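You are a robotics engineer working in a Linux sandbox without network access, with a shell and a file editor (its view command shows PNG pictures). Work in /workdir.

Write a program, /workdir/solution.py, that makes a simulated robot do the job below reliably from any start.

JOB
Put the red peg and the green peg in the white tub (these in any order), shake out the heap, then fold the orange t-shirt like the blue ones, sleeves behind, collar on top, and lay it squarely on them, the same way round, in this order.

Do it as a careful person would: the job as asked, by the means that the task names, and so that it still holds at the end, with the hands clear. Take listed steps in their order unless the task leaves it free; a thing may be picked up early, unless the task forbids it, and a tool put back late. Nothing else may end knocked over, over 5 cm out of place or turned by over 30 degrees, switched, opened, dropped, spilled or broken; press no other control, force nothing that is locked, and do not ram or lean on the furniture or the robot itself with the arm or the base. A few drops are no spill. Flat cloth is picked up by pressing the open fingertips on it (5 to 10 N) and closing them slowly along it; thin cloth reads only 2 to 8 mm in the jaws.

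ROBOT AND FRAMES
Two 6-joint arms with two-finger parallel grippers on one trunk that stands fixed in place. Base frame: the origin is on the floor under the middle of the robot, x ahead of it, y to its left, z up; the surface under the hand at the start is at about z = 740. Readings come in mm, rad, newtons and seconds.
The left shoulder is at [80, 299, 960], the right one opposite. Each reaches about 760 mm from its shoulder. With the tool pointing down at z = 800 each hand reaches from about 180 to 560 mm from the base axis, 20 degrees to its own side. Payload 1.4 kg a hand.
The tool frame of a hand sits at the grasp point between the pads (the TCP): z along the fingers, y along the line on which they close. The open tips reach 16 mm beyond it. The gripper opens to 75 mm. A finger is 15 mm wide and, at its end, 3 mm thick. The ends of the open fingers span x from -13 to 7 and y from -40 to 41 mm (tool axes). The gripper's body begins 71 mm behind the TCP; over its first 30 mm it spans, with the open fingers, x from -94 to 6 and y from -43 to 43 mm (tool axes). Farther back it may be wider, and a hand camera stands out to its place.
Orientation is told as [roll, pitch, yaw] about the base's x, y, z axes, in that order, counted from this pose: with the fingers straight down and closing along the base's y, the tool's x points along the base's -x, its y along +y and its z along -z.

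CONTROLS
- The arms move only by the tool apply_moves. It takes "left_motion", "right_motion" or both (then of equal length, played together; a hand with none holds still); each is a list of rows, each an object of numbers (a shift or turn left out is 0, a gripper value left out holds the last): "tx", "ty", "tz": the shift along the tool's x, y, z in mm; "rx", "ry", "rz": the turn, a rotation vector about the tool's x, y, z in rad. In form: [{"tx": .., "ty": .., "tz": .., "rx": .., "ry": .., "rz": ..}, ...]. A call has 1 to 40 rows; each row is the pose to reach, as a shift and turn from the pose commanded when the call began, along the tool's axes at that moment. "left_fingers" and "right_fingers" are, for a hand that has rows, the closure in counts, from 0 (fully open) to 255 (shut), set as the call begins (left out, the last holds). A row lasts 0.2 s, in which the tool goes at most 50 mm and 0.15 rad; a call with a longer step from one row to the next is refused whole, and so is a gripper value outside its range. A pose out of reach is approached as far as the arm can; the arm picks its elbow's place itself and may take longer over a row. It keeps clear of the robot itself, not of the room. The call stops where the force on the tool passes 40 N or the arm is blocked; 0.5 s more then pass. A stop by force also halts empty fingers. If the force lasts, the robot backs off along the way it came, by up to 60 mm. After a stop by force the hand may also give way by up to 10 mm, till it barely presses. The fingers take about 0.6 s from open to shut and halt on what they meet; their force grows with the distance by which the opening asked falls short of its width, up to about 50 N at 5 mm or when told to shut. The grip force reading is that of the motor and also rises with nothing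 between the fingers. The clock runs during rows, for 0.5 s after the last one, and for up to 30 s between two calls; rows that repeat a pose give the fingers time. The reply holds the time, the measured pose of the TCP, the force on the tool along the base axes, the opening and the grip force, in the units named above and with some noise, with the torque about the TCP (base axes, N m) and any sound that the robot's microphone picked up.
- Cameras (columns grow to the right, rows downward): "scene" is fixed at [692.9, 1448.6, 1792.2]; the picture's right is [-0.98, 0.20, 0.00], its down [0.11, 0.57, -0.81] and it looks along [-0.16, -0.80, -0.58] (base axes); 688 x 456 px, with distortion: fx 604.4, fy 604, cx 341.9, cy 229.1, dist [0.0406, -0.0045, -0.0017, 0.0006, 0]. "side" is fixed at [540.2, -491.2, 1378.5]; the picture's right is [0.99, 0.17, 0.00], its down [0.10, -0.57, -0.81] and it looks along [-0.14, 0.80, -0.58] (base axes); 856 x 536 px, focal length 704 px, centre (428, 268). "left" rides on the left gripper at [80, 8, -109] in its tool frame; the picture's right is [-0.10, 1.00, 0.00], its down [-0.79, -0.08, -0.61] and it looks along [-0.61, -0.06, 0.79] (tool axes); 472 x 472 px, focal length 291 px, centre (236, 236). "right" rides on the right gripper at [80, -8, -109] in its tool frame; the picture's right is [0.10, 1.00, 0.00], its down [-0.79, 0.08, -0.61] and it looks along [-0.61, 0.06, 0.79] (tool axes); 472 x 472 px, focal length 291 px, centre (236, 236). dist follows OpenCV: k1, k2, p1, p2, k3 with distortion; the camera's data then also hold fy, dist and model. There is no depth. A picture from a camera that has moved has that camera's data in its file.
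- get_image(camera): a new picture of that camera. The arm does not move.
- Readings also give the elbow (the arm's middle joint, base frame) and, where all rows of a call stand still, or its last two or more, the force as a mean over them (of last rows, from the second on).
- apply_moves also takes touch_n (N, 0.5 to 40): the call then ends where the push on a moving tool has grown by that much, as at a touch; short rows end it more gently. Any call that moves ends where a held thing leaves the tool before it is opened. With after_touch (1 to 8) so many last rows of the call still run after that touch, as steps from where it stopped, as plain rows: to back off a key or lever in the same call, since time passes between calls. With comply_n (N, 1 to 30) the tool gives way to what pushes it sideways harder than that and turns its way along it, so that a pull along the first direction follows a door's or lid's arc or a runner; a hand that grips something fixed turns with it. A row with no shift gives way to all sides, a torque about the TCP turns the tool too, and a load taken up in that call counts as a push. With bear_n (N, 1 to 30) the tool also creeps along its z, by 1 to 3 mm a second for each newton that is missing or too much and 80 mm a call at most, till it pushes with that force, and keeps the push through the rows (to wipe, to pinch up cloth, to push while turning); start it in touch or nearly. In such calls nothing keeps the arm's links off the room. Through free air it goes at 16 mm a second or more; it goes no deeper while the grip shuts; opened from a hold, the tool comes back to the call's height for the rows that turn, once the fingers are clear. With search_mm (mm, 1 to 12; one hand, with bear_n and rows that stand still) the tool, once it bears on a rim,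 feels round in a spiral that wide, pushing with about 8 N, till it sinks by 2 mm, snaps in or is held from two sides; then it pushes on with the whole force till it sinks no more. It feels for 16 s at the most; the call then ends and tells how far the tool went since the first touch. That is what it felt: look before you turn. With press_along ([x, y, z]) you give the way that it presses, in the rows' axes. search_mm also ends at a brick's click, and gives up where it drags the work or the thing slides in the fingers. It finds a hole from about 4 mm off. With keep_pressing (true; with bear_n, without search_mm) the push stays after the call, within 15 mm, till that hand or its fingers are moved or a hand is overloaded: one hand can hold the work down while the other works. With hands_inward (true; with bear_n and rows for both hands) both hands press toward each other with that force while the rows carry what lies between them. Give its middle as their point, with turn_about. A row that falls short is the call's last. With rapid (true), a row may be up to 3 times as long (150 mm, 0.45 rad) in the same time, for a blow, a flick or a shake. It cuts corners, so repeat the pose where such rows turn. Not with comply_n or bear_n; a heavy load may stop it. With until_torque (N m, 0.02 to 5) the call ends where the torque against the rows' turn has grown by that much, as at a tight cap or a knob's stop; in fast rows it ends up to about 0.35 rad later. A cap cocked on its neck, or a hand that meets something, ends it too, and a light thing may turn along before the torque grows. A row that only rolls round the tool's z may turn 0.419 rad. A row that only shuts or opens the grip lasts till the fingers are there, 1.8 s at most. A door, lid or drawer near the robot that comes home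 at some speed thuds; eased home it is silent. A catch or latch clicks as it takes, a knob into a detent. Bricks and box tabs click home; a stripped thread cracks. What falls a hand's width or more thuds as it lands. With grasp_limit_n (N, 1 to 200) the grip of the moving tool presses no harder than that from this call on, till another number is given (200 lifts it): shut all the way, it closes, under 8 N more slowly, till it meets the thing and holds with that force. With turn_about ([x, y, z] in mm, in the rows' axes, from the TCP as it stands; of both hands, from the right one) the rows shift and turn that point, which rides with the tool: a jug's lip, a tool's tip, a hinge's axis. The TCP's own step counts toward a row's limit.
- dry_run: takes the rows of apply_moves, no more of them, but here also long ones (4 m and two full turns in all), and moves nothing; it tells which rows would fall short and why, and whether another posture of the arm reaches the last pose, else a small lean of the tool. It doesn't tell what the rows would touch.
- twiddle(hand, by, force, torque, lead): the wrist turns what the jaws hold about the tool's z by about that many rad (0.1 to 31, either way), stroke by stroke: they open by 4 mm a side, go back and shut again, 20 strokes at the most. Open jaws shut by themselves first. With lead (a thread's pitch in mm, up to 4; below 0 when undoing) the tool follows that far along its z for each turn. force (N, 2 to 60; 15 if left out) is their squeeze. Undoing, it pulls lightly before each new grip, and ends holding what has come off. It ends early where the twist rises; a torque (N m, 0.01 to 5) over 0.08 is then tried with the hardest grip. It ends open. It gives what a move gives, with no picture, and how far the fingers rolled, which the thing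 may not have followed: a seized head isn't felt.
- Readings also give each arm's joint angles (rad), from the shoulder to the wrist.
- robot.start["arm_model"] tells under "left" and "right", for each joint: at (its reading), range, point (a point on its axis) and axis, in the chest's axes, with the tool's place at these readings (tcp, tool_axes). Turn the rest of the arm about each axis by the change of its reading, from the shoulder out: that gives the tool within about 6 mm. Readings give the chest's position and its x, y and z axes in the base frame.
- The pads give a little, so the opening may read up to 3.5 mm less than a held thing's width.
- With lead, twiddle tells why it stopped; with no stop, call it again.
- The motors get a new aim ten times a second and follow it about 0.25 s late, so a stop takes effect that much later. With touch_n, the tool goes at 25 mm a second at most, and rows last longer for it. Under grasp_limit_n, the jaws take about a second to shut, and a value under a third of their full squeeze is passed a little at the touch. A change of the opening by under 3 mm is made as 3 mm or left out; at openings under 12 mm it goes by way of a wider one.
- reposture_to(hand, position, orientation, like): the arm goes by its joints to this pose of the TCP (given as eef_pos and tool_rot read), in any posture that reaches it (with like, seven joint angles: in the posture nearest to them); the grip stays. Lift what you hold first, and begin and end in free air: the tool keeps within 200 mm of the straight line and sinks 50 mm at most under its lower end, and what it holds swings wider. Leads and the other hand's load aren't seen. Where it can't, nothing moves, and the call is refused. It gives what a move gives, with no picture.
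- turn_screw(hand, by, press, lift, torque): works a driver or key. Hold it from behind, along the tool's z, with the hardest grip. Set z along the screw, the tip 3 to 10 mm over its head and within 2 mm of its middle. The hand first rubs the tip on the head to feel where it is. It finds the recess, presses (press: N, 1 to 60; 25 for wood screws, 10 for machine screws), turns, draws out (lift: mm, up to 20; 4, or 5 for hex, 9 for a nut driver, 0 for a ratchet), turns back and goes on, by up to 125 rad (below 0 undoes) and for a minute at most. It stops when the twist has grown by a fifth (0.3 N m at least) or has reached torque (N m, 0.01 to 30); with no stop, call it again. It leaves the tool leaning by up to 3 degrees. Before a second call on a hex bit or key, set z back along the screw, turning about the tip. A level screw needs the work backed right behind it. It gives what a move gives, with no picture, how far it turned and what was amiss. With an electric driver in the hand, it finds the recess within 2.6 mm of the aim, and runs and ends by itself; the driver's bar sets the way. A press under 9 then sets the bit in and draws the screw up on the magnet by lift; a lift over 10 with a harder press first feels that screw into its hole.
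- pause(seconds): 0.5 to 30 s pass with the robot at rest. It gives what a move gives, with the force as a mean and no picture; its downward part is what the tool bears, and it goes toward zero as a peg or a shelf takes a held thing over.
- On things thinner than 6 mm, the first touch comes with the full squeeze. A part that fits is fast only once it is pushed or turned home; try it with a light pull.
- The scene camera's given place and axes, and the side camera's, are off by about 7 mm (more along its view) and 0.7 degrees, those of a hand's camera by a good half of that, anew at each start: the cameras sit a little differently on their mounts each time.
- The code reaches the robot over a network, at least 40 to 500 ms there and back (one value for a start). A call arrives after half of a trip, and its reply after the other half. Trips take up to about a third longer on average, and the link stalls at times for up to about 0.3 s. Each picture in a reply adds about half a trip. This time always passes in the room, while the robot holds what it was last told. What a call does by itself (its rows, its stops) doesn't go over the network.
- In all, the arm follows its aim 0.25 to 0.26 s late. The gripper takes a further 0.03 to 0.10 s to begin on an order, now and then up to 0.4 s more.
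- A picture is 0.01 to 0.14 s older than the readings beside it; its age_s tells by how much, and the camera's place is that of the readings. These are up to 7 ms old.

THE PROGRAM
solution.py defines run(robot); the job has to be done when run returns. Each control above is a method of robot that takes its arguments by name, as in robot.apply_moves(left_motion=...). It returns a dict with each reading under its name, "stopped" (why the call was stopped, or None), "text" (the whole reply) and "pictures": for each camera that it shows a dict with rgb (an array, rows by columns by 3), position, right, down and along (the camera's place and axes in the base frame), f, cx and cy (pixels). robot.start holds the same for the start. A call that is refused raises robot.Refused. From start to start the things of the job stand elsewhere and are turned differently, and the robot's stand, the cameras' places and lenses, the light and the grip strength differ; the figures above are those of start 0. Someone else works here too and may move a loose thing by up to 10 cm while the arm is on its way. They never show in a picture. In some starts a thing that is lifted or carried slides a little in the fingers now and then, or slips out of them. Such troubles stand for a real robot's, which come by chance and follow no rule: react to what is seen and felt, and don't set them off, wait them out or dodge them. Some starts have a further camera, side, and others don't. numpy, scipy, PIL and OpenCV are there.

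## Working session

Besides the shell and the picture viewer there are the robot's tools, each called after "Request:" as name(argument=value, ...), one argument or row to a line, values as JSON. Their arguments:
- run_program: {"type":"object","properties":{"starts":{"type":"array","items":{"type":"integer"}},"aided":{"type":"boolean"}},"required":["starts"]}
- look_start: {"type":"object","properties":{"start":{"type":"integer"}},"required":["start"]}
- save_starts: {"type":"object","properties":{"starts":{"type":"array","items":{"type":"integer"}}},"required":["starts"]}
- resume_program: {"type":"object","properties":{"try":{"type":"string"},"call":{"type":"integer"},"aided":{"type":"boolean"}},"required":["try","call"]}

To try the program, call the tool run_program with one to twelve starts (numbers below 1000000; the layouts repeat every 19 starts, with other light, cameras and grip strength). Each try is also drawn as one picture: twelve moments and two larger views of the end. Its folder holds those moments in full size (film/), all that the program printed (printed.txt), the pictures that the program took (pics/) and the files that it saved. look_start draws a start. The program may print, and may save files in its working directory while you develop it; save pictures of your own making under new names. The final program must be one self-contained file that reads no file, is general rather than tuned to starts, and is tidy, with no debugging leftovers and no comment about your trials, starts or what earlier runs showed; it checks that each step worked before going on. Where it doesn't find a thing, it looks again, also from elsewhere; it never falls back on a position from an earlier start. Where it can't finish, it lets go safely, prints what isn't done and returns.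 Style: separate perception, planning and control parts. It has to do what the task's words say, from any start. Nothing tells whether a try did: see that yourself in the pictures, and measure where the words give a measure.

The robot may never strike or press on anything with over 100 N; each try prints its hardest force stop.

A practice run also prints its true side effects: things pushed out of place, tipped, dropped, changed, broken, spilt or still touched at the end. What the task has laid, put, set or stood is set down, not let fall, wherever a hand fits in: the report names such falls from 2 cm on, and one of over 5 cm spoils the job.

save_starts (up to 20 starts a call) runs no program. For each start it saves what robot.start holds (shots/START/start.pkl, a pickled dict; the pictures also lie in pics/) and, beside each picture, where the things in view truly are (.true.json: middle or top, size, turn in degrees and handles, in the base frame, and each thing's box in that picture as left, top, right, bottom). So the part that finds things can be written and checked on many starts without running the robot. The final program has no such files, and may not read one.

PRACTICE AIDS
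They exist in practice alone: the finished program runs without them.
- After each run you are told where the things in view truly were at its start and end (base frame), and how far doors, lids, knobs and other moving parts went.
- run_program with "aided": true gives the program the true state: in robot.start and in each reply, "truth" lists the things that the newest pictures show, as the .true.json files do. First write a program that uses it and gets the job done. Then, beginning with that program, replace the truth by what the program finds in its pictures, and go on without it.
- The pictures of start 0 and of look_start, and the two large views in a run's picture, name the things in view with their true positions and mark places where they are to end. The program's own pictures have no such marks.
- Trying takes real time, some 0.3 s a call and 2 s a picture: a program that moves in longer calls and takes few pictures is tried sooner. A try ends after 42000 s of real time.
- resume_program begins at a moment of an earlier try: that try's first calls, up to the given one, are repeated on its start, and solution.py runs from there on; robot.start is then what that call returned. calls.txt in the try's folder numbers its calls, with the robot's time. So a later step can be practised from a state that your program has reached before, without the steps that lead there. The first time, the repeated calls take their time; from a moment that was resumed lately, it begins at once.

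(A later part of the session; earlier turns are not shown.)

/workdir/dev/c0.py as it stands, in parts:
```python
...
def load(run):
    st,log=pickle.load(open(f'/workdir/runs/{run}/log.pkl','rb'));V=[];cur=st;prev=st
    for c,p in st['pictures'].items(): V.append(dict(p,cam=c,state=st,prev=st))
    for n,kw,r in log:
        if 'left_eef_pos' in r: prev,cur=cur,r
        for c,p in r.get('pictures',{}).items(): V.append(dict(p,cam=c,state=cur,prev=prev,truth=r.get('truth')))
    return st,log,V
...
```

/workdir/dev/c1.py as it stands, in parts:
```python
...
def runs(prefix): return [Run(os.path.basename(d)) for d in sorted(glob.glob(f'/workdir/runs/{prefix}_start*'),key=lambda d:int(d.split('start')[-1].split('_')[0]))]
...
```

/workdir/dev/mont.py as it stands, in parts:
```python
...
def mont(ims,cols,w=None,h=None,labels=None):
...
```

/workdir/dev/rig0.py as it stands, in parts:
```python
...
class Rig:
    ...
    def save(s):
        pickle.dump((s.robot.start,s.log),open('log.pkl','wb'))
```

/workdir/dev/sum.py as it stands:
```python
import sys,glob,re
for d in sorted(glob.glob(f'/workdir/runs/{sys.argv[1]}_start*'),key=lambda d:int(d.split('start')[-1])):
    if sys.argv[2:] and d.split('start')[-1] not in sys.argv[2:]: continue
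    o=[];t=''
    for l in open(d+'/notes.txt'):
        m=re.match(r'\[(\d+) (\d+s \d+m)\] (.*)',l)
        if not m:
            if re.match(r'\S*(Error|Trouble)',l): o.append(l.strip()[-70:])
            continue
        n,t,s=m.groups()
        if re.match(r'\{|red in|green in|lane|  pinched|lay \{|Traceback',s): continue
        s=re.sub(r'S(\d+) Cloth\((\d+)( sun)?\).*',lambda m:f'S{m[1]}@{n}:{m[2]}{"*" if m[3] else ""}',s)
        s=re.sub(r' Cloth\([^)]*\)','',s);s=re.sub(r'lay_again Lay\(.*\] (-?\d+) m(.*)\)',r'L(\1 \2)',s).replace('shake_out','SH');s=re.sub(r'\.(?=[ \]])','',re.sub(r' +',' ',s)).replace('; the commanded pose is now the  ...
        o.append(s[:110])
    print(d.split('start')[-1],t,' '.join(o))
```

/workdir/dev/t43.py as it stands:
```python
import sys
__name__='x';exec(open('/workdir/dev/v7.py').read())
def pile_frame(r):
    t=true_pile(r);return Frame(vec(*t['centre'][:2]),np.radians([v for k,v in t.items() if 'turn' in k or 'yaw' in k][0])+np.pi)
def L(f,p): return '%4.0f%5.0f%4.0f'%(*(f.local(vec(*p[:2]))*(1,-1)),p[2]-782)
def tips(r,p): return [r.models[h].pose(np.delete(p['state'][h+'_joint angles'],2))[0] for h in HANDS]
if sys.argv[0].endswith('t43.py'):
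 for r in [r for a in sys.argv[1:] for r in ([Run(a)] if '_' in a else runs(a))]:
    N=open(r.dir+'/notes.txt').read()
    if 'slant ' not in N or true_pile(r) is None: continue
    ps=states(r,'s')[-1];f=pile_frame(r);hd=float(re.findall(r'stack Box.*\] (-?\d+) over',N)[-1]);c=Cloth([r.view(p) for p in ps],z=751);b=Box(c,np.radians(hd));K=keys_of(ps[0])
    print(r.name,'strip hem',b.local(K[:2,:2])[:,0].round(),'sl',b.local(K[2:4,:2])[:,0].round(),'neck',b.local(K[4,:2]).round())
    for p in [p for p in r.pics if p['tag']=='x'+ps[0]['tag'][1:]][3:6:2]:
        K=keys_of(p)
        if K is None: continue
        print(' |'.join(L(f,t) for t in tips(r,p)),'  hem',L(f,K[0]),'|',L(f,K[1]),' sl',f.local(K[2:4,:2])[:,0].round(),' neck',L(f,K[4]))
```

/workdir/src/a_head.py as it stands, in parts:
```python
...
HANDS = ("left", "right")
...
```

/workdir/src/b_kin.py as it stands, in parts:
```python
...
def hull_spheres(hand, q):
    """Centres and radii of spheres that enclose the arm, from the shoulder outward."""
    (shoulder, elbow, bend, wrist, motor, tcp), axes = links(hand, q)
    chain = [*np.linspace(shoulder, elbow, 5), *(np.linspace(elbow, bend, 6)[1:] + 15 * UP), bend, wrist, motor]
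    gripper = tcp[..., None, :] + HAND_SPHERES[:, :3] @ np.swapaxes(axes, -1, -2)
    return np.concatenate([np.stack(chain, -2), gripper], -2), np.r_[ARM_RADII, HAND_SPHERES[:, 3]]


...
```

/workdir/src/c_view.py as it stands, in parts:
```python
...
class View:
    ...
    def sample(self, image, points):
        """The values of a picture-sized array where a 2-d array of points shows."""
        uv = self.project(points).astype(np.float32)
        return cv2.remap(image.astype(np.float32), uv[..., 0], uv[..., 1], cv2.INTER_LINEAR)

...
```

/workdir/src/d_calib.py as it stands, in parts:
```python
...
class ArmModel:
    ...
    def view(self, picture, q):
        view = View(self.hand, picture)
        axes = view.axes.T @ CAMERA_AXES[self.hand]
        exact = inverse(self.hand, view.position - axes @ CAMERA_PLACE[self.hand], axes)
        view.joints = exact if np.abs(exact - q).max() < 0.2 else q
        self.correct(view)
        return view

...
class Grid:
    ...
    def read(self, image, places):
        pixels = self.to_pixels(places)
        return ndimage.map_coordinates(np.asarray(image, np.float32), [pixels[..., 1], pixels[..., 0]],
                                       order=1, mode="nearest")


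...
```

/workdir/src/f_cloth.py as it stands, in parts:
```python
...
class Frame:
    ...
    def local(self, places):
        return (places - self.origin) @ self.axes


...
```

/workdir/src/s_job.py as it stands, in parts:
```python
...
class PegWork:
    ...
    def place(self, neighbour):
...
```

```bash
cd /workdir && cat > dev/v10.py <<'EOF'
import sys
_m10=__name__;__name__='x';exec(open('/workdir/dev/t43.py').read())
def ends(r):
    e=[p for p in r.pics if p['tag']=='end' and p['cam']=='right']
    return [e[i:i+2] for i in range(0,len(e)-1,2)]
def endpanel(r,ps,R=165,z=800):
    f=pile_frame(r);u=np.arange(-R,R,1.0);pts=f.place(np.dstack(np.meshgrid(u,u)));P=np.dstack([pts,np.full(pts.shape[:2],z)])
    V=[r.view(p) for p in ps];im=V[1].sample(V[1].rgb,P);m=V[1].sample(V[1].hidden,P)>0.1;im[m]=V[0].sample(V[0].rgb,P)[m]
    im=im[...,::-1].astype(np.uint8).copy()
    cv2.rectangle(im,(int(R-94.5),int(R-114.5)),(int(R+94.5),int(R+114.5)),(0,255,0),1)
    for t in ps[1]['truth'] or []:
        if 'orange' in t['name']:
            for c in f.local(np.array(t['corners'])[:,:2]): cv2.circle(im,(c+R).astype(int).tolist(),3,(255,255,255),-1)
            cv2.circle(im,(f.local(np.array(t['neck'][:2]))+R).astype(int).tolist(),3,(255,0,255),-1)
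    return im
if _m10=='__main__':
    ims=[];lab=[]
    for r in runs(sys.argv[1]):
        if sys.argv[2:] and r.name[9:] not in sys.argv[2:]: continue
        for i,ps in enumerate(ends(r)): ims.append(endpanel(r,ps));lab.append(f'{r.name[9:]}.{i}')
    save(mont(ims,5,330,330,lab))
EOF
python3 dev/v10.py 035 51 60 61 62 63 64; python3 - <<'EOF'
import pickle,glob
f=open('/workdir/runs/035_start62/log2.pkl','rb');last=None
try:
    while 1:
        n,k,r,*_=pickle.load(f)
        if r.get('truth'): last=r['truth']
except EOFError: pass
for t in last: print(t)
EOF
```

```text
{'name': 'red peg', 'centre': [508.0, 453.0, 752.0], 'size': [76.0, 24.0, 16.0], 'yaw': 25.0, 'tilt': 0, 'foot_top_z': [744.0, 760.0]}
{'name': 'peg tub', 'top': [521.0, 434.0, 744.0], 'size': [76.0, 76.0], 'yaw': -95.0}
{'name': 'green peg', 'centre': [519.0, 419.0, 752.0], 'size': [76.0, 24.0, 16.0], 'yaw': 17.0, 'tilt': 0, 'foot_top_z': [744.0, 760.0]}
{'name': 'orange t-shirt', 'centre': [480.0, -388.0, 798.0], 'corners': [[546.0, -269.0, 794.0], [360.0, -361.0, 800.0], [426.0, -497.0, 790.0], [611.0, -441.0, 797.0]], 'top_z': 827.0, 'own_corners': [[510.0, -304.0, 790.0], [579.0, -400.0, 787.0], [526.0, -357.0, 803.0], [560.0, -403.0, 798.0]], 'lies_open': 0.28, 'neck': [591.0, -351.0, 783.0]}
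```

View /workdir/view/a.png

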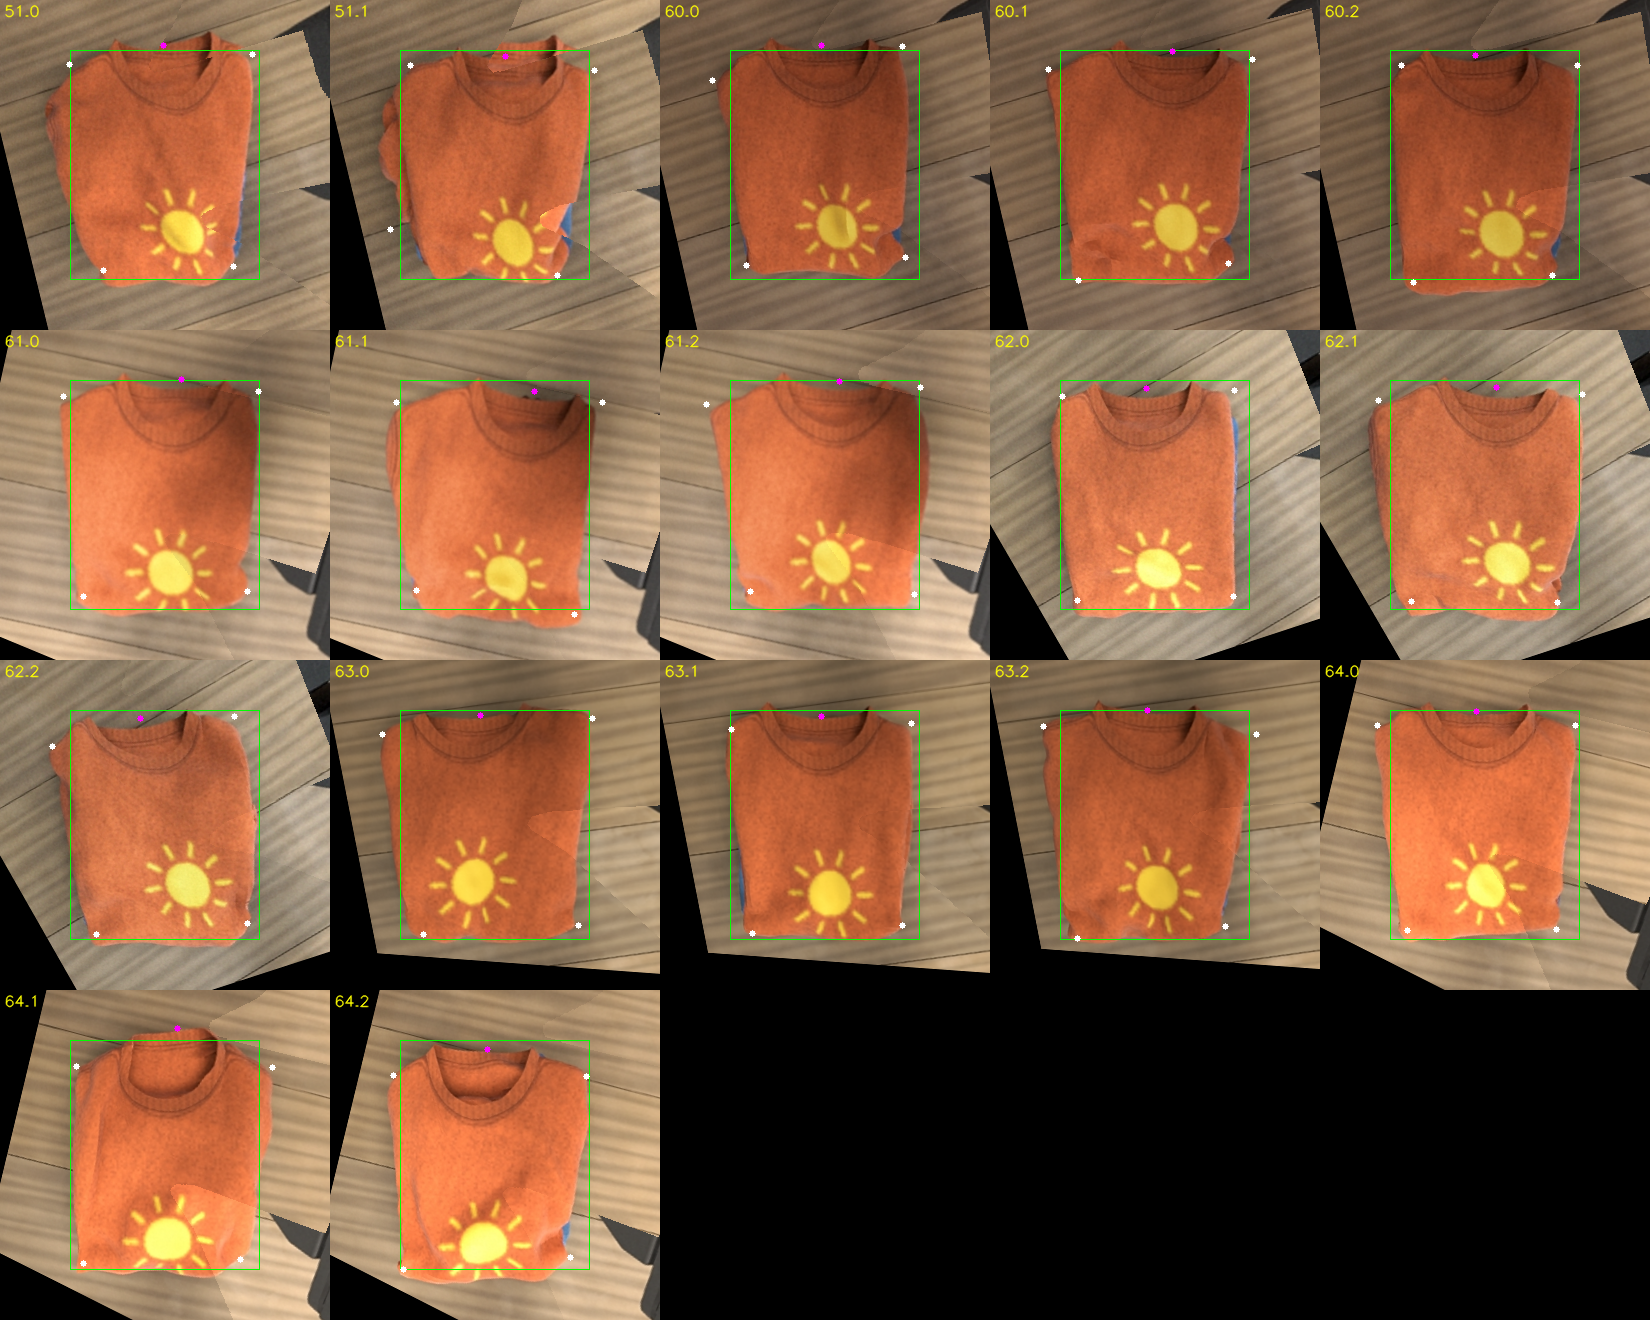

